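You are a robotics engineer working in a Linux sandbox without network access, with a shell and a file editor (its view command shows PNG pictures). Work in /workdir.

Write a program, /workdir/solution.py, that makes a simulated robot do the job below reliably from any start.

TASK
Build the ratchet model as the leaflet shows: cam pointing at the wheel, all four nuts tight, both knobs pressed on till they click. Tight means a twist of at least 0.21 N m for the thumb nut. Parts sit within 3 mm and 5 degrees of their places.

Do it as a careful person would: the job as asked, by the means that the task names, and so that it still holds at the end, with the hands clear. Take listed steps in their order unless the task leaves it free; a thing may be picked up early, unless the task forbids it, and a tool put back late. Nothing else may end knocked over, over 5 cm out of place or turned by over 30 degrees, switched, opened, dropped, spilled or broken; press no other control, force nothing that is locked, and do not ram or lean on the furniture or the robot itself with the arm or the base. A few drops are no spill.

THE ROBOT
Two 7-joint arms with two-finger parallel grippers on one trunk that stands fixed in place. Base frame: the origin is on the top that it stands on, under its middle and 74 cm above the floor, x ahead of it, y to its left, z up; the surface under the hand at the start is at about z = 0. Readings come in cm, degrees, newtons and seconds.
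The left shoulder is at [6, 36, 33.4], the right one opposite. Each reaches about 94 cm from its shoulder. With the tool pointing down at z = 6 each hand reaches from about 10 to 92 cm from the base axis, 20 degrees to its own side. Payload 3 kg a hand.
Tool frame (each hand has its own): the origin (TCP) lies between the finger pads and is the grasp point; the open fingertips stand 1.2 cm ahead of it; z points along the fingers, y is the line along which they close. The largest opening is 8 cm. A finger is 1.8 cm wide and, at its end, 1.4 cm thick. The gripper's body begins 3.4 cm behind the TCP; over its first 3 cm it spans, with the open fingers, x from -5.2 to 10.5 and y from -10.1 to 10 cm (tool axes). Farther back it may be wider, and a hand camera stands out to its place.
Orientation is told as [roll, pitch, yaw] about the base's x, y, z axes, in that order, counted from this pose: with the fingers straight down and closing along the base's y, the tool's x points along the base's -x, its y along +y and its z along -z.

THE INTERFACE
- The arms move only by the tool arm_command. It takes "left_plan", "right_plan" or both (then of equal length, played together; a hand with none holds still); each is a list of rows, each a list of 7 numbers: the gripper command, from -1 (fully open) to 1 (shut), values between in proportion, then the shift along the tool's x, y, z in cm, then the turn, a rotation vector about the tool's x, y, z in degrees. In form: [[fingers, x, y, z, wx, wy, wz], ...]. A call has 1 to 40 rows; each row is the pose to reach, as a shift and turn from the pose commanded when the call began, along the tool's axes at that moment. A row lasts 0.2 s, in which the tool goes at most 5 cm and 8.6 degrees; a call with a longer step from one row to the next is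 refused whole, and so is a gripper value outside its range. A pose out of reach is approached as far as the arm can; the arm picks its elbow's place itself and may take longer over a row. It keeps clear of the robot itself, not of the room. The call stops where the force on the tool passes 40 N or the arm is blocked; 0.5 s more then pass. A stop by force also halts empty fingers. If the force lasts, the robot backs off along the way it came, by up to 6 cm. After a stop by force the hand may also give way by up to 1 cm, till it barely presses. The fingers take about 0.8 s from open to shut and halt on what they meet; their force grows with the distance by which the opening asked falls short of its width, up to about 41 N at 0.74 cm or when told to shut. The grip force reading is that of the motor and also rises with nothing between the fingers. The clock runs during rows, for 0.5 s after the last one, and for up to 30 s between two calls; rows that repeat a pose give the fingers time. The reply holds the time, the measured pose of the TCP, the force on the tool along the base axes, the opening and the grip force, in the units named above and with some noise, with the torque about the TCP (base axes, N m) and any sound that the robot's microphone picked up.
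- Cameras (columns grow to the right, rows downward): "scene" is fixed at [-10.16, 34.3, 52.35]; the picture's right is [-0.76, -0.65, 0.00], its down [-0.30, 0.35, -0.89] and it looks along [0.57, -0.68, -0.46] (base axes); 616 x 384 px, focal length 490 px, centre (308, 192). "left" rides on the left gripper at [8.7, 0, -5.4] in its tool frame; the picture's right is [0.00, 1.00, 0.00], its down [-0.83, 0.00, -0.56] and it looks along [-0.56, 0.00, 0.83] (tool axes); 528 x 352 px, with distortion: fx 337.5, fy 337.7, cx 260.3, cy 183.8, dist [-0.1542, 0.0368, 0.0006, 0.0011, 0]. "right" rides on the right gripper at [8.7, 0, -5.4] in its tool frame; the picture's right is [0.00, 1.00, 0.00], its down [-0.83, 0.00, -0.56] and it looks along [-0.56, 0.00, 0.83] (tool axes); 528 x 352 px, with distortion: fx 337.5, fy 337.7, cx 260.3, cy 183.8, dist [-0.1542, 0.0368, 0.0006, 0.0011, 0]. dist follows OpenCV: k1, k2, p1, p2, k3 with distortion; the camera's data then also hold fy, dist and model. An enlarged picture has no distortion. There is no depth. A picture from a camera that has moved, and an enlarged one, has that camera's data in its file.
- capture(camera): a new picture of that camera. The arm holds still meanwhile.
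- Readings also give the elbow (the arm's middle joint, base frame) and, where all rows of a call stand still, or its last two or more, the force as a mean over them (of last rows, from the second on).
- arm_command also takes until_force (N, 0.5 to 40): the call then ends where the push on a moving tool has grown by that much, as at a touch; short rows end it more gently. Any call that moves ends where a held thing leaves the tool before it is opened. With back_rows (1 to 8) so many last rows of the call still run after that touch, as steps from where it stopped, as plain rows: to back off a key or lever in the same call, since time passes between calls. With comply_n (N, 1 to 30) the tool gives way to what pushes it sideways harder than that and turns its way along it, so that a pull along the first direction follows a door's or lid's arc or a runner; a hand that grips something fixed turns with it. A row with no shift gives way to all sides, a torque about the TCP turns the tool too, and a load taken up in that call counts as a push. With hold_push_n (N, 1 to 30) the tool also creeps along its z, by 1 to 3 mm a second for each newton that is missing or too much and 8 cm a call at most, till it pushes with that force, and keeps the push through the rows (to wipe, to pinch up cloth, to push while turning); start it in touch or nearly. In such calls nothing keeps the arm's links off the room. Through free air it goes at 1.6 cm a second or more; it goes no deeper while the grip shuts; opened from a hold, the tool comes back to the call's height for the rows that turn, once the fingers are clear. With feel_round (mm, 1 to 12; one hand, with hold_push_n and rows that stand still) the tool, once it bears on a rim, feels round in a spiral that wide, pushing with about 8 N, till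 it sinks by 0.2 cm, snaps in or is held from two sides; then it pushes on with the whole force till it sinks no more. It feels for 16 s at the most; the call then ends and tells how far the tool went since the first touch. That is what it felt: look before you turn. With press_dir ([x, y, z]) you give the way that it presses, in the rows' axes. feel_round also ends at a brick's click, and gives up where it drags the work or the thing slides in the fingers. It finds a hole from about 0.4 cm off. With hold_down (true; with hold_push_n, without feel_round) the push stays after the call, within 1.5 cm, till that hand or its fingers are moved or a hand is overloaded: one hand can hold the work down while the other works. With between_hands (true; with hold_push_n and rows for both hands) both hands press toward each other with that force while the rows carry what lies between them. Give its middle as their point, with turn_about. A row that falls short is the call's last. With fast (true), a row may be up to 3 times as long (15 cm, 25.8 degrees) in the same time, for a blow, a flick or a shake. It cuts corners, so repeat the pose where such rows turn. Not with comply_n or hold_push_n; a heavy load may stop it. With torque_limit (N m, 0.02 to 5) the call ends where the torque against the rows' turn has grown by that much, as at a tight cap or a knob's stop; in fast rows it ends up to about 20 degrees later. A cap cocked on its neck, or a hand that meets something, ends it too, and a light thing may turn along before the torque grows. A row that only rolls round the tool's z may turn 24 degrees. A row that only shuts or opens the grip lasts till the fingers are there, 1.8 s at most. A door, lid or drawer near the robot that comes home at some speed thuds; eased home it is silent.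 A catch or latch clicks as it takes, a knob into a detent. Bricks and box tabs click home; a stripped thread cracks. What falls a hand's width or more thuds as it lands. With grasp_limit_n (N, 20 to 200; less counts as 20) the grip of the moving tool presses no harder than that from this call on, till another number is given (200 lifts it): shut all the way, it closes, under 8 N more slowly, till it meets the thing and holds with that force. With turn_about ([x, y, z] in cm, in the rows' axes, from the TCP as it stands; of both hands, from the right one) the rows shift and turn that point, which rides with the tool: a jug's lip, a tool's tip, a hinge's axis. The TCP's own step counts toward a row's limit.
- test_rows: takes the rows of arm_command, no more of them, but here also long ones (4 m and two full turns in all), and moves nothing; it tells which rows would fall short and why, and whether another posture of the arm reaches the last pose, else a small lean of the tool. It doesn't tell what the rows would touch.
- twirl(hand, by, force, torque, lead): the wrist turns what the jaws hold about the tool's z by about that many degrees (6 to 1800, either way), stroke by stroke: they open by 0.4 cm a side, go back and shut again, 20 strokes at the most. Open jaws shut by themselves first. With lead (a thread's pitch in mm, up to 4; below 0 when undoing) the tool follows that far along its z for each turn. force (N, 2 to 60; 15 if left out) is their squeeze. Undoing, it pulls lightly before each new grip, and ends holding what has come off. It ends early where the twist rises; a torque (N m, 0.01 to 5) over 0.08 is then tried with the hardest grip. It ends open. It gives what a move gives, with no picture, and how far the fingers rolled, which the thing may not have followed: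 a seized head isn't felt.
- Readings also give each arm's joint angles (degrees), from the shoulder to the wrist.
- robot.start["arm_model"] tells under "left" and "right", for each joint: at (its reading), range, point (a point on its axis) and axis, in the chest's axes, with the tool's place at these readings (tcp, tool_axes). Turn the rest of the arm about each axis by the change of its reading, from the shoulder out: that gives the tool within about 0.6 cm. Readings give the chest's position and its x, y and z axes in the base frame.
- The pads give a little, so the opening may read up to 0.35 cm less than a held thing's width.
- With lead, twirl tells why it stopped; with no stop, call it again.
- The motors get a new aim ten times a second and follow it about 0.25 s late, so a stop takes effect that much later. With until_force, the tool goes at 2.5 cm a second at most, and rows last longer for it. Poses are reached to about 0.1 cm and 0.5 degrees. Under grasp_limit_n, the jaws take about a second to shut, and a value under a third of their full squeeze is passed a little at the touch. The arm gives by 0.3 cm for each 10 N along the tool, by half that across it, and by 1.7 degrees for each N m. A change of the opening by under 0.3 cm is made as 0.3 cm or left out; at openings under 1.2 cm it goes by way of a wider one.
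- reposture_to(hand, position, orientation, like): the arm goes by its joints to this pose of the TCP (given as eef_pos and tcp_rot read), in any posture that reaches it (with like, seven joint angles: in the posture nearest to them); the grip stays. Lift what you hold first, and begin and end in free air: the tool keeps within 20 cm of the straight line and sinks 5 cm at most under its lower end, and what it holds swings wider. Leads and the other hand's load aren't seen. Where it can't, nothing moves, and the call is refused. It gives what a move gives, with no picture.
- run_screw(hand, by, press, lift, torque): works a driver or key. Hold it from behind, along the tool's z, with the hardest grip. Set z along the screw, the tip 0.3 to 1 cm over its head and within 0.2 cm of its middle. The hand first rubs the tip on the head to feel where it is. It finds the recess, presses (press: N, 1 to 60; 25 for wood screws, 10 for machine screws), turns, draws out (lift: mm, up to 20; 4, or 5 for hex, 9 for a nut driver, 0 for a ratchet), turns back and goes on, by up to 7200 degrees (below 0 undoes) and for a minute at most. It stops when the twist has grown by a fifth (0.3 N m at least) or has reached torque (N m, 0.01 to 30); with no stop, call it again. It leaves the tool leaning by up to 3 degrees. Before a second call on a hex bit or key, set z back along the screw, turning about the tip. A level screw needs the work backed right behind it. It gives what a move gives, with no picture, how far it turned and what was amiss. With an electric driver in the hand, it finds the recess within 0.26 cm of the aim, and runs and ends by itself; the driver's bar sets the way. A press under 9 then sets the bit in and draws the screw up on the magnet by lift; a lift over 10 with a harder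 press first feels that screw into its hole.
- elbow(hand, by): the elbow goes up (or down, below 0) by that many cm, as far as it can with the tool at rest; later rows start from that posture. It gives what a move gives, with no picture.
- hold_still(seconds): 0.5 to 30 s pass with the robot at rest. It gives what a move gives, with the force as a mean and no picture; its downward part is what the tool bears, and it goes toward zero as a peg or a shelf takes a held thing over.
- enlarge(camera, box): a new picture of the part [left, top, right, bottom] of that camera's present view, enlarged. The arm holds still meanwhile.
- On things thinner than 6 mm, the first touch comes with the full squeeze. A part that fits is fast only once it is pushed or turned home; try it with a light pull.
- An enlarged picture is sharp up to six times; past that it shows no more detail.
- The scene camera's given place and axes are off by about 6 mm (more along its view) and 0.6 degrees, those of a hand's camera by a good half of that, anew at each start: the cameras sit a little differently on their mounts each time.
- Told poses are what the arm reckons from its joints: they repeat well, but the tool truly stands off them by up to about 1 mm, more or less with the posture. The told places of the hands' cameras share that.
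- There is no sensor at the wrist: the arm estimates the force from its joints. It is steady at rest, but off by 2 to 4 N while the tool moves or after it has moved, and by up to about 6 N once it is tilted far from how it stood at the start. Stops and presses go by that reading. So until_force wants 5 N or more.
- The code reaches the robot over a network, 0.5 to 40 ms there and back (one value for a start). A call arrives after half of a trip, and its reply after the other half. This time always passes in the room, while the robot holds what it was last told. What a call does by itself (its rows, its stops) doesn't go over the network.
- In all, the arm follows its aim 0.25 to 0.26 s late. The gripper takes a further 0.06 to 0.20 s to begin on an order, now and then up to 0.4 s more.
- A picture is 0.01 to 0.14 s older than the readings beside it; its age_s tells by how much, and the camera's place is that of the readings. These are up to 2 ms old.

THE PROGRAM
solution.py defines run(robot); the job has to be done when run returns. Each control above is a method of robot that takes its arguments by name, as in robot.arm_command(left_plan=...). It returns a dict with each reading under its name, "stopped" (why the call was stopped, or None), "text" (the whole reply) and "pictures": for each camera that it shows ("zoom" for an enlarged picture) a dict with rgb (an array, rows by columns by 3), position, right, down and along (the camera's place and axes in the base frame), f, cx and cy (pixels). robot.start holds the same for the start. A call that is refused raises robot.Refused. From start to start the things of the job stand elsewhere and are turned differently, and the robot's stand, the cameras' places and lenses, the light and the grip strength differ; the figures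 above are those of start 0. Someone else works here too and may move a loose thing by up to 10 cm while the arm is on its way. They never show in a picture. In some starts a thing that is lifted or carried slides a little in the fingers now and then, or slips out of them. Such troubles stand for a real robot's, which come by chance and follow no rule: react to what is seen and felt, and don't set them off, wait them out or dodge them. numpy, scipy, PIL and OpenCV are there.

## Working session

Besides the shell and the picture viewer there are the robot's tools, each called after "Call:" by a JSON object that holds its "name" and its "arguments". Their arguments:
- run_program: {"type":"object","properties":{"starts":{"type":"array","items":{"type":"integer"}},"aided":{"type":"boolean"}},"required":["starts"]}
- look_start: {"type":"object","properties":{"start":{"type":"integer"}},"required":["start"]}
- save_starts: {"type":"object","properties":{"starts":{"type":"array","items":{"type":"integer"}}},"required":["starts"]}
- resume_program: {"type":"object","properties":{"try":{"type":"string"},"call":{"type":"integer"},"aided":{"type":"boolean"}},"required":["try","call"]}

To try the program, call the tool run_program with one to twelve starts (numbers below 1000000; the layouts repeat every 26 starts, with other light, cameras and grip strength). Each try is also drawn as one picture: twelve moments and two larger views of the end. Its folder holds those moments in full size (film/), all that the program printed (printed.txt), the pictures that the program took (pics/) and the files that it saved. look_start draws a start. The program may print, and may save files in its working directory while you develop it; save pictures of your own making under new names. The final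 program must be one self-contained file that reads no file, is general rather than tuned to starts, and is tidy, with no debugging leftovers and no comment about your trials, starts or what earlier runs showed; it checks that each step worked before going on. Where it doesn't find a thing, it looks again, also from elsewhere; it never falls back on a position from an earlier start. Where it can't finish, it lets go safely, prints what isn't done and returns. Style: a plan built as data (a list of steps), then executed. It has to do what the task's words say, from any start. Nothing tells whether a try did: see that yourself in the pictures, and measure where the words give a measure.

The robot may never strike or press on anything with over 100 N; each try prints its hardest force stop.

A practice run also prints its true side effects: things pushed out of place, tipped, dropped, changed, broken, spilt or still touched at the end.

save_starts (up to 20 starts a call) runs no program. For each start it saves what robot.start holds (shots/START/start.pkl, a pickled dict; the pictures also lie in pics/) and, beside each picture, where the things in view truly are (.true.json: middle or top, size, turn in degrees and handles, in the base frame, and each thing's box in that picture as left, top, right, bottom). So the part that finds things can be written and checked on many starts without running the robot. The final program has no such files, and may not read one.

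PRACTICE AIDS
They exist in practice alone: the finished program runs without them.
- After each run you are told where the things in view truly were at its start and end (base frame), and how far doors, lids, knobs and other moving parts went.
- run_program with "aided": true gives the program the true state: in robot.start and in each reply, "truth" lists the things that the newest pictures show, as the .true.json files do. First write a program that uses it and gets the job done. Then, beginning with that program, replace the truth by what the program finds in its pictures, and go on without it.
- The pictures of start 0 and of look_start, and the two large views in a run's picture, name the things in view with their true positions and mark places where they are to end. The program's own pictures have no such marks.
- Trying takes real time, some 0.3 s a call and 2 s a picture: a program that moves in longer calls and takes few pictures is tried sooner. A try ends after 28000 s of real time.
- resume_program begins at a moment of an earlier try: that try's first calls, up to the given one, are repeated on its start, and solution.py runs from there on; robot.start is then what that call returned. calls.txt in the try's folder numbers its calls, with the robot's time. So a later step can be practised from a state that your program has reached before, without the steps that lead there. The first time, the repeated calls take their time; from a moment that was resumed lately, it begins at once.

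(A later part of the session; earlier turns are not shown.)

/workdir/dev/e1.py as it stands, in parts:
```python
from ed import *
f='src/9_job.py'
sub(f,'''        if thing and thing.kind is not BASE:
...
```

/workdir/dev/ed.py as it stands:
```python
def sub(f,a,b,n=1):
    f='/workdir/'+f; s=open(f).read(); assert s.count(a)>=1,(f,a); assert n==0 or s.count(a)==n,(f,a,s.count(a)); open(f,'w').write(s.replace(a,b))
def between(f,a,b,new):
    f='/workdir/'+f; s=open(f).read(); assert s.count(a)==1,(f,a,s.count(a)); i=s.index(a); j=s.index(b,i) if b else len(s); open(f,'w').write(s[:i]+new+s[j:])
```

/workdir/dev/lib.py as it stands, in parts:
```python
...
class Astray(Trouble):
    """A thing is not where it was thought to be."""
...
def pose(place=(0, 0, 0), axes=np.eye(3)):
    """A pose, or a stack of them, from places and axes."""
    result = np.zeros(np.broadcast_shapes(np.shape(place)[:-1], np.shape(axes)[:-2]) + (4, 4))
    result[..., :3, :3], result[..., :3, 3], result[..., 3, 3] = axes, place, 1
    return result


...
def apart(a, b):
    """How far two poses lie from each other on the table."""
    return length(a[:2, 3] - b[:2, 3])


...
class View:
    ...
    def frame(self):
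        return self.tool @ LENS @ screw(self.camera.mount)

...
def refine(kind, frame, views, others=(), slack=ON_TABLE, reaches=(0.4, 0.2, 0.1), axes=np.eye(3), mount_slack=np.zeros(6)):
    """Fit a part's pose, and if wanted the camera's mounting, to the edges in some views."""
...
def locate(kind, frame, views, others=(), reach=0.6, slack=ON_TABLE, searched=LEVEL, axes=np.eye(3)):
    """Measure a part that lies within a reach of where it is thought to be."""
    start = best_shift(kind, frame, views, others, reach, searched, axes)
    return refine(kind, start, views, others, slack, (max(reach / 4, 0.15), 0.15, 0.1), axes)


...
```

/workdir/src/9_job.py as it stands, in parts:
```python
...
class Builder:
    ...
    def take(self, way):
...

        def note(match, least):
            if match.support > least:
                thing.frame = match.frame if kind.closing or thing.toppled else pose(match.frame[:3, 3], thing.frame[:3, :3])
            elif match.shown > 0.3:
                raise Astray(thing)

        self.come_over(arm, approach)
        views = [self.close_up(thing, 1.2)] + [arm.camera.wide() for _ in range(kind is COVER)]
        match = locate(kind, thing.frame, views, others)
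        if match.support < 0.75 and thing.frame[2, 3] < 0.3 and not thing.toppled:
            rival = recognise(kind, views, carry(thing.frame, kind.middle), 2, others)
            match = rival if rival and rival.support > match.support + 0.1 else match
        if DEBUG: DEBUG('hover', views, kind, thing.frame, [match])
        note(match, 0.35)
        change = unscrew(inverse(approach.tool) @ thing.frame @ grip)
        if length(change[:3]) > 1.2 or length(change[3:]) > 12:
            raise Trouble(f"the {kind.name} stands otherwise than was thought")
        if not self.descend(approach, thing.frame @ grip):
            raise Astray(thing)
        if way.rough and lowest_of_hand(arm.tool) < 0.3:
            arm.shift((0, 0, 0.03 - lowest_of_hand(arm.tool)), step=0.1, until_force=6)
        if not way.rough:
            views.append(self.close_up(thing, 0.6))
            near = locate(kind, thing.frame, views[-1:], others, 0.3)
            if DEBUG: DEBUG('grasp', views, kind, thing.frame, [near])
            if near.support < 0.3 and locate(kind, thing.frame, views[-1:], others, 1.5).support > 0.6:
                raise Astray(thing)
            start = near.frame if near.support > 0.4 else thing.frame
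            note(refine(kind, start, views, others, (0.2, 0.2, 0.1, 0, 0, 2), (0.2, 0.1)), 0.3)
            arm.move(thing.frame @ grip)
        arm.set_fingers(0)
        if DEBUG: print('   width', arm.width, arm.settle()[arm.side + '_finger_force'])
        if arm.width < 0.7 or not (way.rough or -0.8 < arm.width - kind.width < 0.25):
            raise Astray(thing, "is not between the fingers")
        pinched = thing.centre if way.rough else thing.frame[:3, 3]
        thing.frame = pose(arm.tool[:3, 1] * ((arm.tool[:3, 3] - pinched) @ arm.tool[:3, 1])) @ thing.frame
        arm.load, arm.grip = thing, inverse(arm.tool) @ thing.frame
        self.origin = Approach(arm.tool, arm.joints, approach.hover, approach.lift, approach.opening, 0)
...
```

```bash
cd /workdir; cat src/6_fitting.py src/6_fitting_b.py
```

```text
# ---------------------------------------------------------------- measuring a part by its edges

ON_TABLE = (1.0, 1.0, 0.03, 0, 0, 10)    # how far a pose may be off: shifts, then turns
LEVEL = (1, 1, 0, 0, 0, 1)               # which of these are searched through


def edge_points(kind, eye):
    """Points on a part's edges as seen from a place, all in its own frame: points, directions, shades."""
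    rows = []
    for prism in (prism for prism in kind.prisms if prism.drawn and (prism.high > 0 or eye[2] < 0)):
        middle = prism.outline.mean(0)
        if prism.radius:
            angles = np.linspace(0, 2 * np.pi, int(16 + 28 * prism.radius), endpoint=False)
            spokes = np.c_[np.cos(angles), np.sin(angles)]
            rim = np.c_[middle + prism.radius * spokes, -spokes[:, 1], spokes[:, 0]]
            towards = eye[:2] - middle
            half = np.arccos(min(prism.radius / length(towards), 1))
            sides = np.arctan2(towards[1], towards[0]) + np.array([half, -half])
            uprights = middle + prism.radius * np.c_[np.cos(sides), np.sin(sides)]
        else:
            uprights = prism.outline
            rim = np.array([(*(a + share * (b - a)), *((b - a) / length(b - a)))
                            for a, b in zip(prism.outline, np.roll(prism.outline, -1, axis=0))
                            for share in np.linspace(0, 1, min(int(length(b - a) / 0.15) + 3, 70))[1:-1]])
        flat, side = prism.low == prism.high, 1 if prism.high > 0 else -1
        rows += [(x, y, prism.low, side * dx, side * dy, 0, *prism.shade, 0.15 * side if flat else 0.01) for x, y, dx, dy in rim]
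        rows += [(x - dy * prism.chamfer, y + dx * prism.chamfer, prism.high, dx, dy, 0, 0, 0, 0, 0.01 if prism.chamfer else -0.01)
                 for x, y, dx, dy in rim if not flat]
        rows += [(x, y, z, 0, 0, 1, 0, 0, 0, 0) for z in np.arange(prism.low + 0.2, prism.high - 0.1, 0.15) for x, y in uprights]
    rows = np.array(rows)
    shown = ~hidden(rows[:, :3] + rows[:, 9:] * (0, 0, 1), eye, kind.prisms, -0.04)
    return rows[shown, :3], rows[shown, 3:6], rows[shown, 6:9]


def hidden(points, eye, prisms, margin):
    """Which points cannot be seen from a place because of the prisms, grown by a margin."""
    result, rays = np.zeros(len(points), bool), eye - points
    for prism in (prism for prism in prisms if prism.high > prism.low and not prism.clear):
        normals, limits = prism.faces
        limits = limits + np.r_[np.full(len(limits) - 2, margin), max(margin, 0), 0]
        speeds = rays @ normals.T + 1e-12
        crossings = (limits - points @ normals.T) / speeds
        result |= np.where(speeds < 0, crossings, 0).max(1).clip(0) < np.where(speeds > 0, crossings, 1).min(1).clip(None, 1)
    return result


@dataclass
class Edges:
    """Edges found in one view near those of the drawing."""
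    view: View
    points: np.ndarray
    pixels: np.ndarray
    normals: np.ndarray
    scales: np.ndarray     # cm per pixel
    strong: np.ndarray
    share: float           # of the drawing's edges that the view can show
    votes: np.ndarray      # for an edge at each half pixel across the drawing's

    def misses(self, frame, camera_frame=None):
        offsets = self.view.project(carry(frame, self.points), camera_frame) - self.pixels
        return (offsets * self.normals).sum(1) * self.scales


def find_edges(view, kind, frame, others, reach):
    eye = view.frame[:3, 3]
    points, directions, shades = edge_points(kind, carry(inverse(frame), eye))
    places = carry(frame, points)
    pixels = view.project(places)
    in_tool = carry(inverse(view.tool), np.vstack([places, eye]))
    shown = view.holds(pixels, 4) & ~hidden(in_tool[:-1], in_tool[-1], hand_prisms(view.opening)[:6], 0.1)
    for other in others:
        if length(other.frame[:2, 3] - frame[:2, 3]) < 20:
            back = inverse(other.frame)
            shown &= ~hidden(carry(back, places + (0, 0, 0.2)), carry(back, eye), other.kind.prisms, 0.15)
    along = view.project(carry(frame, points + 0.01 * directions)) - pixels
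    scales = length(places - eye) / view.focal
    shown &= length(along) * scales > 0.002
    points, pixels, along, scales, shades = (rows[shown] for rows in (points, pixels, along, scales, shades))
    along = along / length(along)[:, None]
    normals = np.c_[along[:, 1], -along[:, 0]]    # they point into a figure that is seen from above
    width = max(reach / scales.mean(), 3) if len(points) else 3
    steps = np.arange(-width - 1.5, width + 1.6, 0.5)
    samples = (pixels[:, None, None] + steps[:, None, None] * normals[:, None, None]
               + np.linspace(-3, 3, 4)[:, None] * along[:, None, None])
    profiles = np.stack([ndimage.map_coordinates(view.smooth[..., k], [samples[..., 1], samples[..., 0]], order=1,
                                                 mode="nearest").mean(-1) for k in range(3)], -1)
    slopes = profiles[:, 6:] - profiles[:, :-6]
    strength = np.where(shades.any(1)[:, None], (slopes * shades[:, None]).sum(-1), length(slopes))
    strength = strength / (profiles.mean((1, 2))[:, None] + 20)
    steps, rows = steps[3:-3], np.arange(len(points))
    peaks = (strength[:, 1:-1] >= strength[:, :-2]) & (strength[:, 1:-1] > strength[:, 2:])
    best = (peaks * np.sqrt(strength[:, 1:-1].clip(0)) * np.exp(-(steps[1:-1] / width) ** 2)).argmax(1) + 1
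    before, top, after = (strength[rows, best + k] for k in (-1, 0, 1))
    offsets = steps[best] + (0.25 * (before - after) / np.minimum(before - 2 * top + after, -1e-9)).clip(-0.5, 0.5)
    votes = ndimage.grey_dilation(peaks * np.sqrt(strength[:, 1:-1].clip(0.03, 0.25) - 0.03), size=(1, 5))
    return Edges(view, points, pixels + offsets[:, None] * normals, normals, scales,
                 peaks[rows, best - 1] & (top > 0.06), shown.mean(), ndimage.gaussian_filter1d(votes, 2, mode="constant"))


def nudged(frame, change, pivot):
    """A pose shifted and turned along the axes of another."""
    return pivot @ screw(change) @ inverse(pivot) @ frame


def best_shift(kind, frame, views, others, reach, searched=LEVEL, axes=np.eye(3)):
    """The pose within a reach, along and about some axes, at which most of a part's edges are met."""
    pivot, along = pose(frame[:3, 3], axes), np.linspace(-reach, reach, 25)
    turns = np.degrees(along[::2] / kind.reach) if kind.closing else [0]
    ranges = [along] * 3 + [np.linspace(-1, 1, 13) * min(15, 60 / kind.extent)] * 2 + [turns]
    trials = np.array(list(itertools.product(*(values if wanted else [0] for values, wanted in zip(ranges, searched)))))
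    scores = -1e-3 * length(trials)
    for edges in (find_edges(view, kind, frame, others, 1.5 * reach) for view in views):
        rates = np.array([edges.misses(nudged(frame, 0.01 * unit, pivot)) - edges.misses(frame) for unit in np.eye(6)])
        count = edges.votes.shape[1]
        index = np.rint(count / 2 - 0.5 + 200 * trials @ rates / edges.scales).astype(int).clip(0, count - 1)
        scores += edges.votes[np.arange(len(edges.points)), index].sum(1)
    return nudged(frame, trials[scores.argmax()], pivot)


@dataclass
class Match:
    kind: Kind
    frame: np.ndarray
    support: float    # the share of the visible edges that were found where the drawing has them
    shown: float
    count: int = 0    # of the edge points that were looked for
    score: float = 0.0


def refine(kind, frame, views, others=(), slack=ON_TABLE, reaches=(0.4, 0.2, 0.1), axes=np.eye(3), mount_slack=np.zeros(6)):
    """Fit a part's pose, and if wanted the camera's mounting, to the edges in some views."""
    camera, slack = views[0].camera, np.r_[slack, mount_slack]
    free, first_mount, state = np.flatnonzero(slack), camera.mount.copy(), np.zeros(12)

    def placed(values):
        return nudged(frame, values[:6], pose(frame[:3, 3], axes))

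    def misses(values):
        lens = LENS @ screw(first_mount + values[6:])
        return np.concatenate([edges.misses(placed(values), edges.view.tool @ lens) for edges in found])

    for reach in reaches:
        found = [find_edges(view, kind, placed(state), others, reach) for view in views]
        strong, scales = (np.concatenate([getattr(edges, name) for edges in found]) for name in ("strong", "scales"))
        if strong.sum() < 12:
            return Match(kind, frame, 0.0, max(edges.share for edges in found))
        noise = np.hypot(0.015, 0.5 * scales)
        for softness in (reach, reach / 2, reach / 4, reach / 4):
            errors = misses(state)
            jacobian = np.stack([misses(state + 1e-3 * np.eye(12)[k]) - errors for k in free], 1) / 1e-3
            weights = strong / (1 + (errors / np.hypot(softness, noise)) ** 2) ** 2 / noise ** 2
            weights = weights * min(1, 60 * len(views) / strong.sum())
            normal = jacobian.T @ (jacobian * weights[:, None]) + np.diag(slack[free] ** -2.0)
            state[free] -= np.linalg.solve(normal, jacobian.T @ (weights * errors) + state[free] / slack[free] ** 2)
        camera.mount = first_mount + state[6:]
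    support = (strong & (np.abs(misses(state)) < np.hypot(0.05, 1.2 * scales))).mean()
    return Match(kind, placed(state), support, max(edges.share for edges in found), len(strong))


def locate(kind, frame, views, others=(), reach=0.6, slack=ON_TABLE, searched=LEVEL, axes=np.eye(3)):
    """Measure a part that lies within a reach of where it is thought to be."""
    start = best_shift(kind, frame, views, others, reach, searched, axes)
    return refine(kind, start, views, others, slack, (max(reach / 4, 0.15), 0.15, 0.1), axes)


# ---------------------------------------------------------------- finding a part by its colour and outline

def sketch(kind, yaw, slant, cell, half):
    """How a part shows in the evidence at its level, seen along a slant (cm aside per cm of height)."""
    image = np.zeros((2 * half + 1,) * 2, np.float32)
    side, top, hole = {"steel": (0, 1, -0.7), "black": (1, 0.6, 1)}.get(kind.colour, (1, 1, 0))

    def pixels(points):
        points = carry(upright(0, 0, 0, yaw), points)
        return ((points[:, :2] - (points[:, 2:] - kind.level) * slant) / cell + half)[:, ::-1]
    for prism in kind.prisms:
        if prism.own or (prism.drawn and prism.high > prism.low):
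            fill(image, pixels(prism.corners()), side * prism.own)
            fill(image, pixels(prism.corners([prism.high])), top * prism.own)
        elif prism.shade == DARKER and prism.high > 0:
            fill(image, pixels(prism.corners()), hole)
    return cv2.GaussianBlur(image, (0, 0), 0.8)


def likely_places(kind, views, centre, radius, close=True):
    """Poses near a point at which the views look like the part, best first, each with its likeness."""
    cell = (0.08 if close else 0.2) * (2.5 if kind is BASE else 1)
    eye = views[0].frame[:3, 3]
    slant = (eye[:2] - centre[:2]) / (eye[2] - kind.level) * close
    half = int((kind.reach + 0.6 + 1.2 * length(slant) + (kind is BASE)) / cell)
    steps = int(radius / cell)
    points = grid(centre[:2] - (half + steps) * cell, cell, (2 * (half + steps) + 1,) * 2, kind.level)
    evidence, seen = flatten(views, lambda view: view.evidence(kind.colour), points)
    if not seen.any():
        return []
    evidence = np.float32(np.where(seen, evidence, np.median(evidence[seen])))
    evidence += 0.04 * np.float32(np.indices(seen.shape).sum(0) % 2)
    yaws = range(0, 180 if kind.sign or kind is COVER else 360, 6 if close or kind is BASE else 20) if kind.closing else [0]
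    sketches = [sketch(kind, yaw, slant, cell, half) for yaw in yaws]
    scores = np.array([cv2.matchTemplate(evidence, image, cv2.TM_CCOEFF_NORMED) for image in sketches])
    best, places = scores.max(0) * seen[half:-half, half:-half], []
    for i, j in np.argwhere((best == ndimage.maximum_filter(best, int(2.5 / cell))) & (best > 0.45)):
        which = scores[:, i, j].argmax()
        contrast = best[i, j] * evidence[i:i + 2 * half + 1, j:j + 2 * half + 1].std() / sketches[which].std()
        if contrast > (0.08 if kind.colour == "steel" else 0.4):
            places.append((best[i, j], upright(*points[i + half, j + half, :2], 0, yaws[which])))
    return sorted(places, key=lambda place: -place[0])


def sign_strength(kind, frame, views):
    if not kind.sign:
        return 0.0
    colour, points = kind.sign
    values, seen = flatten(views, lambda view: view.evidence(colour), carry(frame, points)[None])
    return (values * seen).mean()


def recognise(kind, views, centre, radius, others):
    """The best match for this kind among what the views show near a point, or None."""
    matches = []
    for likeness, frame in likely_places(kind, views, centre, radius)[:2]:
        for yaw in {COVER: (0, 180, 12, 192, -12, 168)}.get(kind, (0, 180) if kind.sign else (0,)):
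            start = frame @ upright(0, 0, 0, yaw)
            fits = [refine(kind, start, views, others, reaches=(0.6, 0.3, 0.15, 0.1))]
            if fits[0].support < 0.8:
                fits.append(locate(kind, start, views, others, 2.0 if kind is BASE else 0.8))
            for match in fits:
                match.score = match.support + likeness + 2 * sign_strength(kind, match.frame, views)
            matches += fits
    return max(matches, key=lambda match: match.score, default=None)


# ---------------------------------------------------------------- finding a part that has fallen

ANYHOW, AT_REST = (0.5, 0.5, 0.5, 15, 15, 15), (0.5, 0.5, 0.5, 0, 0, 15)


class Outlines:
    """The directions of the edges and the colour in one view, in cells of a millimetre at some distance."""

    def __init__(self, view, kind, point, others):
        self.view, self.kind = view, kind
        self.scale = min(length(point - view.frame[:3, 3]) / view.focal / 0.1, 1)
        colour, unknown = view.coloured(kind.colour), view.unblocked.copy()
        for other, prism in ((other, prism) for other in others for prism in other.kind.prisms):
            corners = view.project(carry(other.frame, prism.corners()))
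            if other.kind.colour == kind.colour and prism.own:
                fill(colour, corners, 0.4 * (other.kind is WHEEL))
            if prism.radius < 2 and length(prism.outline - prism.outline[0]).max() < 7 and prism.high > prism.low:
                fill(unknown, corners, 0.3)
            cv2.polylines(unknown, [cv2.convexHull(np.int32(corners.clip(-9999, 9999)))], True, 0.3, int(3 / self.scale))
        layers = np.dstack([view.tones, colour, unknown * view.unblocked]) * np.float32([1, 1.5, 1.5, 1, 1])
        layers = np.dstack([cv2.resize(layer, None, fx=self.scale, fy=self.scale, interpolation=cv2.INTER_AREA)
                            for layer in np.moveaxis(layers, -1, 0)])
        down, across = np.gradient(layers[..., :3], axis=(0, 1))
        slopes = np.dstack([(across ** 2 - down ** 2).sum(-1), 2 * (across * down).sum(-1), (across ** 2 + down ** 2).sum(-1)])
        slopes = cv2.GaussianBlur(slopes, (0, 0), 0.9)
        field = np.dstack([slopes[..., :2] / (slopes[..., 2:] + 4e-4), layers[..., 3] - 0.6]) * layers[..., 4:]
        self.half = int(14 * length(kind.corners - kind.centre).max())
        self.field = cv2.copyMakeBorder(field, *[self.half] * 4, cv2.BORDER_CONSTANT)

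    def cells(self, points):
        return (self.view.project(points) + 0.5) * self.scale - 0.5

    def scores(self, frame):
        """How well the part, as it shows in this pose, fits with its centre at each cell."""
        points, directions, _ = edge_points(self.kind, carry(inverse(frame), self.view.frame[:3, 3]))
        cells, middle = self.cells(carry(frame, points)), self.cells(carry(frame, self.kind.centre))
        along = self.cells(carry(frame, points + 0.01 * directions)) - cells
        angles, weights = 2 * np.arctan2(along[:, 1], along[:, 0]), (10 * length(along)).clip(0, 1) / 100
        template = np.zeros((2 * self.half + 1, 2 * self.half + 1, 3), np.float32)
        columns, rows = np.rint(cells - middle + self.half).clip(0, 2 * self.half).astype(int).T
        np.add.at(template[..., :2], (rows, columns), -np.c_[np.cos(angles), np.sin(angles)] * weights[:, None])
        faces = np.zeros(template.shape[:2], np.float32)
        for prism in (prism for prism in self.kind.prisms if prism.own):
            fill(faces, self.cells(carry(frame, prism.corners())) - middle + self.half, 1)
        template[..., 2] = faces * 0.7 * weights.sum() / max(faces.sum(), 1)
        return cv2.matchTemplate(self.field, template, cv2.TM_CCORR) - 0.4 * weights.sum()


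def lying_poses(kind, centre, step):
    """The poses in which a part may lie with its centre at a point, rest by rest."""
    return [[upright(*centre, yaw) @ rest for yaw in range(0, 360, step if kind.closing or abs(rest[2, 2]) < 0.5 else 360)]
            for rest in kind.rests]


def glimpses(kind, view, others):
    """The places in a view that look most like the part, each as a match taken to lie a little over the table."""
    aim = view.on_level(view.size / 2, 2.0)
    outlines, matches = Outlines(view, kind, aim, others), []
    for frames in lying_poses(kind, aim, 15):
        scores = np.array([outlines.scores(frame) for frame in frames])
        best = scores.max(0)
        peaks = np.argwhere((best == ndimage.maximum_filter(best, 25)) & (best > -0.1))
        for row, column in sorted(peaks, key=lambda peak: -best[tuple(peak)])[:20]:
            centre = view.on_level(np.array([column + 0.5, row + 0.5]) / outlines.scale - 0.5, aim[2])
            match = refine(kind, pose(centre - aim) @ frames[scores[:, row, column].argmax()], [view], others, ANYHOW)
            match.score = best[row, column] + match.support
            matches.append(match)
    return matches


def examine(kind, views, eye, point, others):
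    """Fit a part that lies anyhow, at any height, near the line of sight from a place to a point."""
    matches = []
    sight = point + (np.arange(0.3, 9, 0.12)[:, None] - point[2]) * (eye - point) / (eye - point)[2]
    centres = (sight[:, None, None] + grid((-1.5, -1.5), 0.1, (31, 31), 0)).reshape(-1, 3)
    fields = [Outlines(view, kind, point, ()) for view in views]
    cells = [np.rint(field.cells(centres)).clip(0, field.view.size * field.scale - 1.5).astype(int).T for field in fields]

    def rated(frame):
        scores = np.mean([field.scores(frame)[rows, columns] for field, (columns, rows) in zip(fields, cells)], 0)
        return scores.max(), pose(centres[scores.argmax()] - carry(frame, kind.centre)) @ frame

    def best_of(frames):
        return max(map(rated, frames), key=lambda pair: pair[0])[1]

    def fit(start, slack, credit):
        match = refine(kind, start, views, others, slack, (0.4, 0.25, 0.15, 0.1, 0.1))
        match.score = match.count * (match.support - 0.4 + credit + min(lowest(match.frame, kind.corners) + 0.4, 0))
        return match

    for frames in lying_poses(kind, point, 12):
        start = best_of(frames)
        opposite = [frame for frame in frames if np.trace(frame[:3, :3].T @ start[:3, :3]) < 0]
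        for start in [start] + [best_of(opposite) for _ in opposite[:1]]:
            matches.append(fit(start, AT_REST, 0.04))
            for step in (20, 12, 7):
                tilts = [np.zeros(3)] + [step * turn("z", heading)[0] for heading in range(0, 360, 60)]
                start = best_of(nudged(start, np.r_[0, 0, 0, tilt], pose(carry(start, kind.centre))) for tilt in tilts)
            matches.append(fit(start, ANYHOW, 0))
    best = max(matches, key=lambda match: match.score)
    flipped = nudged(best.frame, (0, 0, 0, 0, 180, 0) if kind is BLOCK else (0, 0, 0, 180, 0, 0), best.frame @ pose(kind.centre))
    if kind.reversible:
        best.frame = max(best.frame, flipped, key=lambda frame: frame[2, 2])
    elif kind in (GREEN_PAWL, RED_PAWL):
        best.frame = max(best.frame, flipped, key=lambda frame: tip_support(kind, frame, views, others))
    return best


def tip_support(kind, frame, views, others):
    """How well the edges at a pawl's tip are met: only there does it differ from itself upside down."""
    found = [find_edges(view, kind, frame, others, 0.25) for view in views]
    misses = np.concatenate([np.where(edges.strong, edges.misses(frame), 1)[edges.points[:, 0] < -5.05] for edges in found])
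    return np.exp(-(misses / 0.06) ** 2).sum() / max(len(misses), 1)
```

```bash
cd /workdir; cat src/7_scene.py; cat dev/build.py; cat dev/tail_log.py
```

```text
# ---------------------------------------------------------------- the survey of the table

MAP = grid(CORNER, CELL, CELLS, 0)
WORK_WIDTH = 90.0    # the stretch of table, from the side wall on, that is searched


def table_masks(views):
    """From one place: where bare table shows on the map, where something warmer does, and what shows at all."""
    tones, seen = flatten(views, lambda view: view.tones, MAP)
    tones = cv2.GaussianBlur(np.float32(tones), (0, 0), 1.3)
    warm, green = np.moveaxis(tones[..., 1:] - views[0].camera.tint, -1, 0)
    even = seen & (length(np.hypot(*np.gradient(tones, axis=(0, 1))) * (1, 1.5, 1.5)) < 0.04) & (warm < 0.2)
    labels, _ = ndimage.label(cv2.morphologyEx(np.uint8(even), cv2.MORPH_OPEN, np.ones((4, 4))))
    wide_and_grey = (grown(np.uint8(labels == 0), 3.5) == 0) & (np.abs(warm) < 0.05) & (np.abs(green) < 0.04)
    return np.isin(labels, labels[wide_and_grey]), seen & (warm > 0.1), seen


def bulky(mask):
    """The parts of a mask that are wider than any loose part."""
    return cv2.morphologyEx(np.uint8(mask), cv2.MORPH_OPEN, np.ones((int(10 / CELL) + 1,) * 2))


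def side_wall(bare, warm):
    """The straight line at which the table gives way to the wall on the robot's right."""
    along, best = np.arange(0, 70, 1.0), (0, None)
    for yaw in np.arange(-8, 8.1, 0.5):
        normal, run = turn("z", yaw)[:2, 1], turn("z", yaw)[:2, 0]
        offsets = np.arange(-96, -44, CELL)
        line = offsets[:, None, None] * normal + along[:, None] * run

        def band(mask, distances):
            return np.mean([at_cells(mask, line + distance * normal) for distance in distances], 0)
        scores = (band(bare, (1.5, 2.5, 3.5)) * band(warm, (-0.25, -1, -3)) * (1 - band(warm, (0.25, 0.75)))).sum(1)
        best = max(best, (scores.max(), (normal, offsets[scores.argmax()] + 0.3)), key=lambda pair: pair[0])
    return best[1] if best[0] > 12 else None


class Scene:
    """What is known about the table, and the looking that keeps it up to date."""

    def __init__(self, room):
        self.room, self.stations, self.sightings = room, [], []
        self.fallen = set()    # the kinds of which a part has fallen: they cannot be taken to stand upright

    def things(self, kind):
        return [thing for thing in self.room.things if thing.kind is kind]

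    def loose(self, kind):
        return [thing for thing in self.things(kind) if thing.seat is None]

    def others(self, thing):
        return [other for other in self.room.things if other is not thing]

    def look_from(self, camera, eye, target):
        camera.aim(eye, target)
        views = camera.quarters()
        if camera.tint is None:
            tones, seen = flatten(views, lambda view: view.tones, grid((14, -46), 0.5, (70, 90), 0))
            colours = tones[seen][:, 1:]
            camera.tint = np.median(colours, 0)
            for reach in (0.1, 0.05, 0.03):
                camera.tint = np.median(colours[length(colours - camera.tint) < reach], 0)
        return views

    def look_over(self, camera, point, height=40):
        """Pictures of a point and what is round it, from as nearly overhead as the arm allows."""
        towards = np.array([34.0, -20.0]) - point[:2]
        for aside, rise in ((0, 0), (6, 2), (13, 4), (22, 8)):
            try:
                eye = point[:2] + aside * towards / max(length(towards), 1)
                return self.look_from(camera, (*eye, height + rise), (*point[:2], 0))
            except Trouble:
                continue
        raise Trouble("no place to look from")

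    def chart(self):
        """Draw the walls and the fixed things into the room from all survey pictures."""
        bare, warm, seen = (np.any(masks, 0) for masks in zip(*map(table_masks, self.stations)))
        wall = side_wall(bare, warm & ~bare) or self.room.walls[0]
        normal, offset = wall
        ahead = np.array([normal[1], -normal[0]])
        beside, before = MAP[..., :2] @ normal - offset, MAP[..., :2] @ ahead
        depth = max(np.percentile(before[bare & (beside > 1) & (beside < 20)], 99.5), 68)
        self.room.walls = [wall, (-ahead, -depth)]
        free = bare | self.footprints() | (beside < 2) | (before < 14) | (~seen & (before < 40) & (beside < 70))
        fixed = ~free & (grown(bulky(~free), 1.5) > 0)
        fixed = cv2.morphologyEx(np.uint8(fixed & (before < depth)), cv2.MORPH_OPEN, np.ones((15, 15)))
        fronts = np.where(fixed, before, np.inf).min(0)
        edge = np.percentile(np.r_[fronts[(fronts > 45) & (fronts < 60)], 60], 25)
        leaflet = np.abs(ndimage.median_filter(fronts, int(8 / CELL)) - edge) < 1.5    # it stands at the back and leans away
        nearer = np.maximum.accumulate(fixed * (fronts <= 45), axis=0)
        inside = ndimage.distance_transform_edt(nearer) * CELL
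        heights = np.maximum(nearer * (3 + 5 * inside), leaflet * (before > edge) * (1 + 2.2 * (before - edge)))
        self.room.fixtures = np.float32(np.minimum(heights, TALLEST))
        self.room.update()

    def footprints(self):
        mask = np.zeros(CELLS, np.uint8)
        for thing in self.room.things:
            for prism in thing.kind.prisms:
                mask |= outline_mask(thing, prism)[0]
        return grown(mask, 1.5) > 0

    def explained(self, view, point):
        """Whether a point lies, in a view, on a thing that is already known."""
        pixel, margin = view.project(point), 0.5 * view.focal / length(point - view.frame[:3, 3])
        return any(cv2.pointPolygonTest(cv2.convexHull(np.float32(view.project(carry(thing.frame, prism.corners())))),
                                        tuple(map(float, pixel)), True) > -margin
                   for thing in self.room.things for prism in thing.kind.prisms)

    def identify(self, camera, views, kind, frame):
        """Enlarge a likely place and tell which part of that colour stands there."""
        middle = carry(frame, kind.middle)
        views = [camera.close(middle, 7 if kind in (BASE, COVER) else kind.reach + 2.5)] + views * (kind in (BASE, COVER))
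        matches = [recognise(rival, views, middle, 2 + length(rival.middle[:2]), self.room.things)
                   for rival in KINDS if rival.colour == kind.colour]
        best = max(filter(None, matches), key=lambda match: match.score, default=None)
        if DEBUG: DEBUG('identify', views, kind, frame, matches)
        return best if best and best.support > 0.55 and best.shown > 0.55 else None

    def in_area(self, point):
        normal, offset = self.room.walls[0]
        return -6 < point[0] < 72 and -1.5 < point[:2] @ normal - offset < WORK_WIDTH

    def candidates(self, views, blocked, kind):
        fixed = 1 - grown(1 - bulky(blocked & ~self.footprints()), 1.5)
        for _, frame in likely_places(kind, views, views[0].aimed_at(), views[0].frame[2, 3], close=False):
            middle = carry(frame, kind.middle)
            if self.in_area(middle) and (kind is BASE or not at_cells(fixed, middle)) and not self.explained(views[0], middle):
                yield frame

    def scan(self, camera, views):
        """Add the parts that the views show and that are not known yet."""
        bare, _, seen = table_masks(views)
        for kind in (kind for kind in KINDS if not self.sure_of(kind) and kind not in self.fallen):
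            for frame in itertools.islice(self.candidates(views, seen & ~bare, kind), kind.count + 2):
                if self.sure_of(kind):
                    break
                match = self.identify(camera, views, kind, frame)
                if match and match.kind not in self.fallen and not self.explained(views[0], carry(match.frame, match.kind.middle)):
                    thing = Thing(match.kind, match.frame, match.support)
                    if not camera.calibrated:
                        self.sightings.append((thing, views[0], views[0].project(carry(thing.frame, thing.kind.middle))))
                    self.room.things.append(thing)
                    for doubtful in sorted(self.things(match.kind), key=lambda thing: -thing.support)[match.kind.count:]:
                        self.room.things.remove(doubtful)

    def sure_of(self, kind):
        return sum(thing.support > 0.7 for thing in self.things(kind)) >= kind.count

    def calibrate(self, camera):
        """Measure the camera's mounting, from pictures of the base while only the wrist turns."""
        arm, base, views = camera.arm, self.things(BASE)[0], []
        sweep = np.linspace(-145, 145, 6)
        for lean, height in itertools.product((0, 15, 30, 45), (17, 21)):
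            tools = [upright(*base.frame[:2, 3], 0, yaw) @ pose(axes=turn("y", lean)) @ pose((0, 0, height), FINGERS_DOWN)
                     for yaw in range(0, 360, 30)]
            joints = np.vstack([arm.chain.postures(tool) for tool in tools])[::5, None].repeat(len(sweep), 1)
            joints[..., 6] = sweep
            gaps = arm.gap(joints).min(1) if len(joints) else np.zeros(0)
            if (gaps > 2).any():
                break
        else:
            raise Trouble("no room to look at the base")
        for posture in joints[np.argmin(arm.awkwardness(joints[:, 0], gaps) + 1000 * (gaps <= 2))]:
            if views:
                arm.spin(posture[6] - arm.joints[6])
            else:
                arm.travel(posture)
            arm.settle()
            views.append(camera.wide())
        standing = upright(*base.frame[:2, 3], 0, yaw_of(base.frame))
        for start in (standing, best_shift(BASE, standing, views, self.others(base), 2.0)):
            match = refine(BASE, start, views, self.others(base), (1, 1, 0, 0.15, 0.15, 5),
                           (1.2, 0.7, 0.4, 0.2, 0.1), mount_slack=(0.4, 0.4, 0.7, 0.4, 0.4, 0.4))
            if DEBUG: DEBUG('calibrate', views, BASE, base.frame, [match])
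            if match.support > 0.75:
                break
            camera.mount = np.zeros(6)
        else:
            raise Astray(base)
        for thing, view, pixel in self.sightings:
            shift = view.on_level(pixel, thing.kind.level) - carry(thing.frame, thing.kind.middle)
            thing.frame = pose(shift) @ thing.frame
        self.move_base(match.frame)
        camera.calibrated, self.sightings = True, []

    def move_base(self, frame):
        """Note a new pose for the base and for all that is built on it."""
        base = self.things(BASE)[0]
        base.frame = levelled(frame)
        for thing in self.room.things:
            if thing.seat is not None:
                thing.frame = base.frame @ thing.seat

    def find_base(self, views, guesses=()):
        """Find the base anew, at one of some guessed poses or by its colour."""
        base = self.things(BASE)[0]
        loose = [thing for thing in self.others(base) if thing.seat is None]
        by_colour = [frame @ upright(0, 0, 0, 180 * (frame[0, :2] @ base.frame[0, :2] < 0))
                     for _, frame in likely_places(BASE, views, base.frame[:3, 3], 14)[:2]]
        match = max((locate(BASE, frame, views, loose, 1.5) for frame in (*guesses, *by_colour, base.frame)),
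                    key=lambda match: match.support * (match.shown > 0.25))
        if DEBUG: DEBUG('findbase', views, BASE, base.frame, [match])
        if match.support < 0.65:
            raise Astray(base)
        self.move_base(match.frame)

    def review(self, camera, point):
        """Look again round a point: forget the loose things that are gone from there, and add what is new."""
        views = self.look_over(camera, point)
        for thing in [thing for thing in self.room.things if thing.seat is None and thing.kind is not BASE]:
            if length(thing.frame[:2, 3] - point[:2]) < 9:
                close = [camera.close(carry(thing.frame, thing.kind.middle), min(thing.kind.reach + 2, 7))]
                match = locate(thing.kind, thing.frame, close, self.others(thing))
                if match.support > 0.55:
                    thing.frame = match.frame
                elif match.shown > 0.7:
                    self.room.things.remove(thing)
        self.scan(camera, views)
        self.room.update()

    def lookouts(self, first):
        """Points from over which the whole table is seen, the nearest to a given one first."""
        normal, offset = self.room.walls[0]
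        points = [np.array([x, (offset + beside - x * normal[0]) / normal[1]])
                  for x in (16, 34, 52) for beside in np.arange(8, WORK_WIDTH, 17)]
        return sorted(points, key=lambda point: length(point - first[:2]))

    def search(self, camera, first, kinds=KINDS):
        """Look all over the table until no part of these kinds is missing."""
        for point in self.lookouts(first):
            if not set(self.missing()) & set(kinds):
                break
            with suppress(Trouble):
                self.scan(camera, self.look_over(camera, point))
                self.room.update()

    def hunt(self, camera, kind, first):
        """Look for a missing part that may lie anyhow: round a point, on the base, then all over the table."""
        leads, tried = [], []
        for point in [first, self.things(BASE)[0].centre] + self.lookouts(first):
            if kind not in self.missing():
                break
            with suppress(Trouble):
                view = stitched(self.look_over(camera, point, height=36))
                leads += [(match.score, view.frame[:3, 3], view.on_level(view.project(carry(match.frame, kind.centre)), 2))
                          for match in glimpses(kind, view, self.room.things) if match.score > 0.6]
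            leads = [lead for lead in leads if self.in_area(lead[2]) and at_cells(self.room.fixtures, lead[2]) < 6]
            for _ in range(3):
                leads = [lead for lead in leads if all(length(lead[2] - place) > 1.5 for place in tried)]
                if leads and kind in self.missing():
                    _, eye, place = max(leads, key=lambda lead: lead[0])
                    tried.append(place)
                    self.inspect(camera, kind, eye, place)

    def inspect(self, camera, kind, eye, point):
        """Look from several sides at a point that was seen from a place; note the part if it lies there."""
        views, radius = [], length(kind.corners - kind.centre).max() + 3
        bearing = np.degrees(np.arctan2(eye[1] - point[1], eye[0] - point[0]))
        for offset, heading in itertools.product(((10, 0, 24), (16, 0, 36)), (0, 120, 240, 60, 180, 300)):
            if len(views) < 3:
                with suppress(Trouble):
                    camera.aim(point + turn("z", bearing + heading) @ offset, point)
                    views.append(camera.close(point, radius))
        if len(views) < 2:
            return
        match = examine(kind, views, eye, point, self.room.things)
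        if DEBUG: DEBUG('inspect', views, kind, pose(point), [match])
        thing = Thing(kind, match.frame, 1.0)
        taken = any(other.clearance(thing.centre) < 0.1 for other in self.room.things if other.kind is not BASE)
        beneath = at_cells(self.room.heights() * (self.room.fixtures == 0), carry(thing.frame, kind.corners)).max()
        if match.support > 0.6 and match.shown > 0.4 and -0.8 < lowest(thing.frame, kind.corners) < beneath + 0.7 and not taken:
            if not thing.toppled:
                height = thing.frame[2, 3]
                thing.frame = upright(*thing.frame[:2, 3], height * (height > 0.25), yaw_of(thing.frame))
            self.room.things.append(thing)
            self.room.update()

    def find(self, camera, kind, point):
        """Look for a missing part from a point outwards."""
        if kind not in self.fallen:
            self.review(camera, point)
        self.hunt(camera, kind, point)

    def find_again(self, camera, thing):
        self.room.things = self.others(thing)
        self.find(camera, thing.kind, thing.centre)

    def missing(self):
        return [kind for kind in KINDS if len(self.things(kind)) < kind.count]
import sys,glob
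# usage: build.py [extra tail file]; without: the final program
src=''.join(open(f).read() for f in sorted(glob.glob('/workdir/src/[0-9]*.py')))
open('/workdir/dev/lib.py','w').write(src+'DEBUG=None\n')
for t in sys.argv[1:]: src+='\n\n'+open(t).read()
open('/workdir/solution.py','w').write(src)
import os,pickle,time,traceback,glob,copy,builtins
np.set_printoptions(suppress=True,precision=2,linewidth=200)
def pack(v):
    return dict(png=cv2.imencode('.jpg',v.rgb,[1,96])[1],tool=v.tool,opening=v.opening,joints=v.joints,other=v.other_joints,focal=v.focal,middle=v.middle,side=v.camera.arm.side,mount=v.camera.mount.copy(),tint=v.camera.tint)
LOG=[]; B=None; CK=[]; CLOCK=[0]; TRUTH=[[]]; DBG=open('dbg.txt','w'); NOTES=[]
def print(*a):
    builtins.print('%4.0f'%CLOCK[0],*a,file=DBG,flush=True)
    if a and not str(a[0]).startswith((' ','=')): NOTES.append('%.0f %s'%(CLOCK[0],' '.join(map(str,a))))
WORD={'base':'base','bush':'bush','wheel':'wheel','green pawl':'green','red pawl':'red m','cam':'cam','spring block':'block','spacer':'spacer','cover':'model cover','thumb nut':'nut','yellow knob':'yellow k','purple knob':'purple'}
def true_of(kind,frame):
    c=[t for t in TRUTH[0] if WORD[kind.name] in t['name']]
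    return min(c,key=lambda t:length(np.array(t['centre'])-frame[:3,3]),default=None)
def DEBUG(tag,views,kind,frame,matches):
    LOG.append(dict(tag=tag,clock=CLOCK[0],views=[pack(v) for v in (views[:1] if tag=='identify' else views)],kind=kind.name,frame=frame,things=[(t.kind.name,t.frame) for t in B.room.things],matches=[(m.kind.name,m.frame,m.support,m.shown,m.score) for m in matches if m],truth=TRUTH[0]))
    m=max(filter(None,matches),key=lambda m:m.score,default=None)
    if not m: return
    t=true_of(m.kind,m.frame)
    print('  ',len(LOG)-1,tag,m.kind.name,np.r_[m.frame[:3,3],yaw_of(m.frame)],'d',np.r_[(m.frame-frame)[:3,3],wrapped(yaw_of(m.frame)-yaw_of(frame))],'%.2f/%.2f'%(m.support,m.shown),'' if not t else 'T %s %s t%s'%(t['centre'],t['yaw'],t.get('tilt')))
_read=Arm.read
def _r(self,reply):
    CLOCK[0]=reply['clock']
    if reply.get('stopped') and 'as much as was asked' not in reply['stopped']: print('   STOP',reply['stopped'][:110])
    if 'heard' in reply.get('text',''): print('   SOUND',reply['text'].split('heard')[1][:40].split('\n')[0])
    return _read(self,reply)
Arm.read=_r
_cut=Camera.cut
def _k(self,box):
    reply=self.arm.robot.enlarge(camera=self.arm.side,box=[int(e) for e in box]); TRUTH[0]=reply.get('truth',[]); return View(reply['pictures']['zoom'],self)
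Camera.cut=_k
_take=Builder.take
def _t(self,w):
    print('  take',w.thing.kind.name,w.arm.side,'lean %.0f lift %s cost %.0f/%.0f'%((180-tilt_of(w.take.tool))*np.sign(w.take.tool[2,0]),w.take.lift,w.take.cost,w.put.cost),'ROUGH'*w.rough); _take(self,w)
Builder.take=_t
def state(B):
    return dict(things=[(t.kind.name,t.frame,t.support,t.seat) for t in B.room.things],walls=list(B.room.walls),fixtures=B.room.fixtures,cams=[(a.camera.mount,a.camera.tint,a.camera.calibrated) for a in B.arms],
      data=[{k:v for k,v in a.camera.data.items() if k!='rgb'} for a in B.arms],joints=B.arms[0].joints.copy(),fingers=[a.fingers for a in B.arms],clock=CLOCK[0],arm=B.arms.index(B.arm))
def checkpoint(i):
    B.arms[0].call('hold_still',seconds=0.55); CK.append(dict(step=i,**state(B))); print('== step',i,PLAN[i].words if i<len(PLAN) else '')
def restore(robot):
    for f in sorted(glob.glob('/workdir/runs/*/ckpt.pkl'))[::-1]:
        if f.split('start')[-1].split('/')[0]!=os.getcwd().split('start')[-1]: continue
        for c in sorted(pickle.load(open(f,'rb')),key=lambda c:abs(c['clock']-robot.start['clock'])):
            if abs(c['clock']-robot.start['clock'])<2+.03*c['clock'] and length(Chain('right').tool(c['joints'])[:3,3]-robot.start['right_eef_pos'])<1.5:
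                print('restored',f[14:17],c['step'],c['clock'],robot.start['clock'])
                robot.start['pictures']={s:dict(d,rgb=np.zeros((352,528,3),'u1')) for s,d in zip(('right','left'),c['data'])}
                B=Builder(robot); KN={k.name:k for k in KINDS}; B.arm=B.arms[c['arm']]
                B.room.things=[Thing(KN[n],f,s,seat) for n,f,s,seat in c['things']]; B.room.walls=c['walls']; B.room.fixtures=c['fixtures']
                for a,cam,fi in zip(B.arms,c['cams'],c['fingers']): a.camera.mount,a.camera.tint,a.camera.calibrated=cam; a.fingers=fi
                B.room.update(); return B,c['step']
    raise SystemExit('no checkpoint %s %s'%(robot.start['clock'],robot.start['right_eef_pos']))
def dump():
    if B.scene.stations: pickle.dump([[pack(v) for v in g] for g in B.scene.stations],open('survey.pkl','wb'))
    pickle.dump(dict(log=LOG,**state(B)),open('log.pkl','wb')); pickle.dump(CK,open('ckpt.pkl','wb'))
def run(robot):
    global B
    t=time.time(); i=0
    if robot.start['clock']>0: B,i=restore(robot)
    else: B=Builder(robot)
    try:
        for i in range(i,min(len(PLAN),int(globals().get('LAST',99)))):
            if i: checkpoint(i)
            if B.attempt(PLAN[i]): print('GAVE UP',i); break
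            if i==0 and B.scene.missing(): print('missing',[k.name for k in B.scene.missing()])
        else: print('DONE')
    except Exception: print(traceback.format_exc()[-420:])
    import resource; print(' rss %d'%(resource.getrusage(0).ru_maxrss/1024),'cpu %.0f'%time.process_time()); print('real %.0fs'%(time.time()-t)); dump(); builtins.print(' | '.join(NOTES)[-900:])
_swing=Arm.swing
def _s(self,a,b):
    try: _swing(self,a,b)
    except Trouble as e:
        if 'stopped on its way' in str(e) and not getattr(e,'seen',0):
            e.seen=1; print('   LEG',self.side,a.round(),b.round(),'at',self.joints.round(),'tool',self.tool[:3,3],'F',self.force,'gap %.1f'%self.gap(self.joints[None])[0],'other',self.other.joints.round())
        raise
Arm.swing=_s
_call=Arm.call
def _c(self,control,**a):
    q=self.joints.round()
    try: r=_call(self,control,**a)
    except Refusal as e:
        if control=='reposture_to':
            g=np.array(a['like'])*self.chain.signs+self.chain.zeros; print('   REF',q,'->',g.round(),np.round(a['position'],1),'guard %.1f>%.1f'%tuple(self.chain.guard_gap(np.array([q,g]),self.width)),'w',self.width)
        else: print('   REF',e)
        raise
    if 'out of reach' in r['text']: print('   SHORT',q,'->',self.joints.round(),self.tool[:3,3],'rows',np.round(a[self.side+'_plan'][-1],1),'guard %.1f'%self.chain.guard_gap(self.joints[None],self.width)[0],[l for l in r['text'].split('\n') if 'out of reach' in l][0][:200])
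    return r
Arm.call=_c
```

```bash
cd /workdir/dev; grep -n -B3 -A3 "is not where" ../runs/065_start34/dbg.txt | cut -c1-170 | head -40; cat > _e.py <<'EOF'
from ed import *
f='src/9_job.py'
sub(f,'''        def note(match, least):
            if match.support > least:
                thing.frame = match.frame if kind.closing or thing.toppled else pose(match.frame[:3, 3], thing.frame[:3, :3])
            elif match.shown > 0.3:
                raise Astray(thing)
''','''        def note(match):
            thing.frame = match.frame if kind.closing or thing.toppled else pose(match.frame[:3, 3], thing.frame[:3, :3])
''')
sub(f,'''        note(match, 0.35)
''','''        if match.support > 0.35:
            note(match)
        elif match.shown > 0.3:
            raise Astray(thing)
''')
sub(f,'''            if near.support < 0.3 and locate(kind, thing.frame, views[-1:], others, 1.5).support > 0.6:
                raise Astray(thing)
            start = near.frame if near.support > 0.4 else thing.frame
            note(refine(kind, start, views, others, (0.2, 0.2, 0.1, 0, 0, 2), (0.2, 0.1)), 0.3)
''','''            if near.support < 0.3:
                far = locate(kind, thing.frame, views[-1:], others, 1.5)
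                if far.support > 0.6 and apart(far.frame, thing.frame) > 0.5:
                    raise Astray(thing)
            start = near.frame if near.support > 0.4 else thing.frame
            match = refine(kind, start, views, others, (0.2, 0.2, 0.1, 0, 0, 2), (0.2, 0.1))
            if match.support > 0.3:
                note(match)
''')
EOF
python3 _e.py; python3 build.py tail_log.py; sed -n 296,325p ../src/9_job.py
```

```text
162- 411   take spacer right lean 0 lift [ 0.   0.  10.5] cost 17/28 
163- 418    118 hover spacer [ 48.02 -43.56   0.01 -19.43] d [ -0.15  -0.13   0.01 -22.57] 0.94/0.95 T [48.0, -43.5, 1.9] -60.0 t0
164- 424    119 grasp spacer [ 48.03 -43.53   0.02  -4.29] d [ 0.01  0.03  0.   -7.43] 0.20/0.75 T [48.0, -43.5, 1.9] -60.0 t0
165: 424 put the spacer on stud 2: the spacer is not where it was
166- 432    120 identify spacer [ 48.04 -43.48   0.    -2.62] d [ 0.12 -0.08  0.   -2.62] 1.00/0.68 T [48.0, -43.5, 1.9] -60.0 t0
167- 432   take spacer right lean 0 lift [ 0.   0.  10.5] cost 18/31 
168- 440    121 hover spacer [ 48.03 -43.55   0.    -1.6 ] d [-0.01 -0.07  0.    1.01] 0.95/0.94 T [48.0, -43.5, 1.9] -60.0 t0
169- 446    122 grasp spacer [ 48.03 -43.56   0.02  -6.14] d [ 0.   -0.01  0.02 -3.53] 0.17/0.75 T [48.0, -43.5, 1.9] -60.0 t0
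170: 446 put the spacer on stud 2: the spacer is not where it was
171- 472    123 inspect spacer [ 48.03 -43.52   0.   -20.48] d [  0.05  -0.05  -2.   -20.48] 0.96/1.00 T [48.0, -43.5, 1.9] -60.0 t0
172- 472   take spacer right lean 0 lift [ 0.   0.  10.5] cost 16/30 
173- 480    124 hover spacer [ 48.02 -43.53  -0.   -18.81] d [-0.02 -0.01 -0.    1.67] 0.92/0.94 T [48.0, -43.5, 1.9] -60.0 t0
            if not crowding(self.room, self.arms, [self.base.frame], need)[0]:
                break
            haul = first(hauls(self.room, self.arms, self.base, need))
            if not haul:
                break
            if not haul.blockers:
                self.draw_base(haul)
            for thing in haul.blockers:
                way = first(Planner(self.room, thing).relays(self.arms, None, LEANS, haul.swept))
                if not way:
                    raise Trouble(f"the {thing.kind.name} cannot be moved out of the base's way")
                self.relay(way)
        return count > 0

    def draw_base(self, haul):
        arm, base = haul.arm, self.base
        grip = inverse(base.frame) @ haul.take.tool
        self.come_over(arm, haul.take)
        self.measure_base([arm.camera.wide()])
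        if not self.descend(haul.take, base.frame @ grip):
            raise Astray(base, "is in the hand's way")
        arm.set_fingers(0)
        if not 0.5 < arm.width < 1.4:
            raise Astray(base, "is not between the fingers")
        start, pieces = arm.tool, int(length(haul.shift) / 4) + 1
        arm.shift((0, 0, HAUL_LIFT), step=0.2)
        for _ in range(pieces):
            if arm.shift(haul.shift / pieces, step=0.15)["stopped"] or arm.width < 0.5:
                arm.failed.append(haul.take.tool)
                break
```

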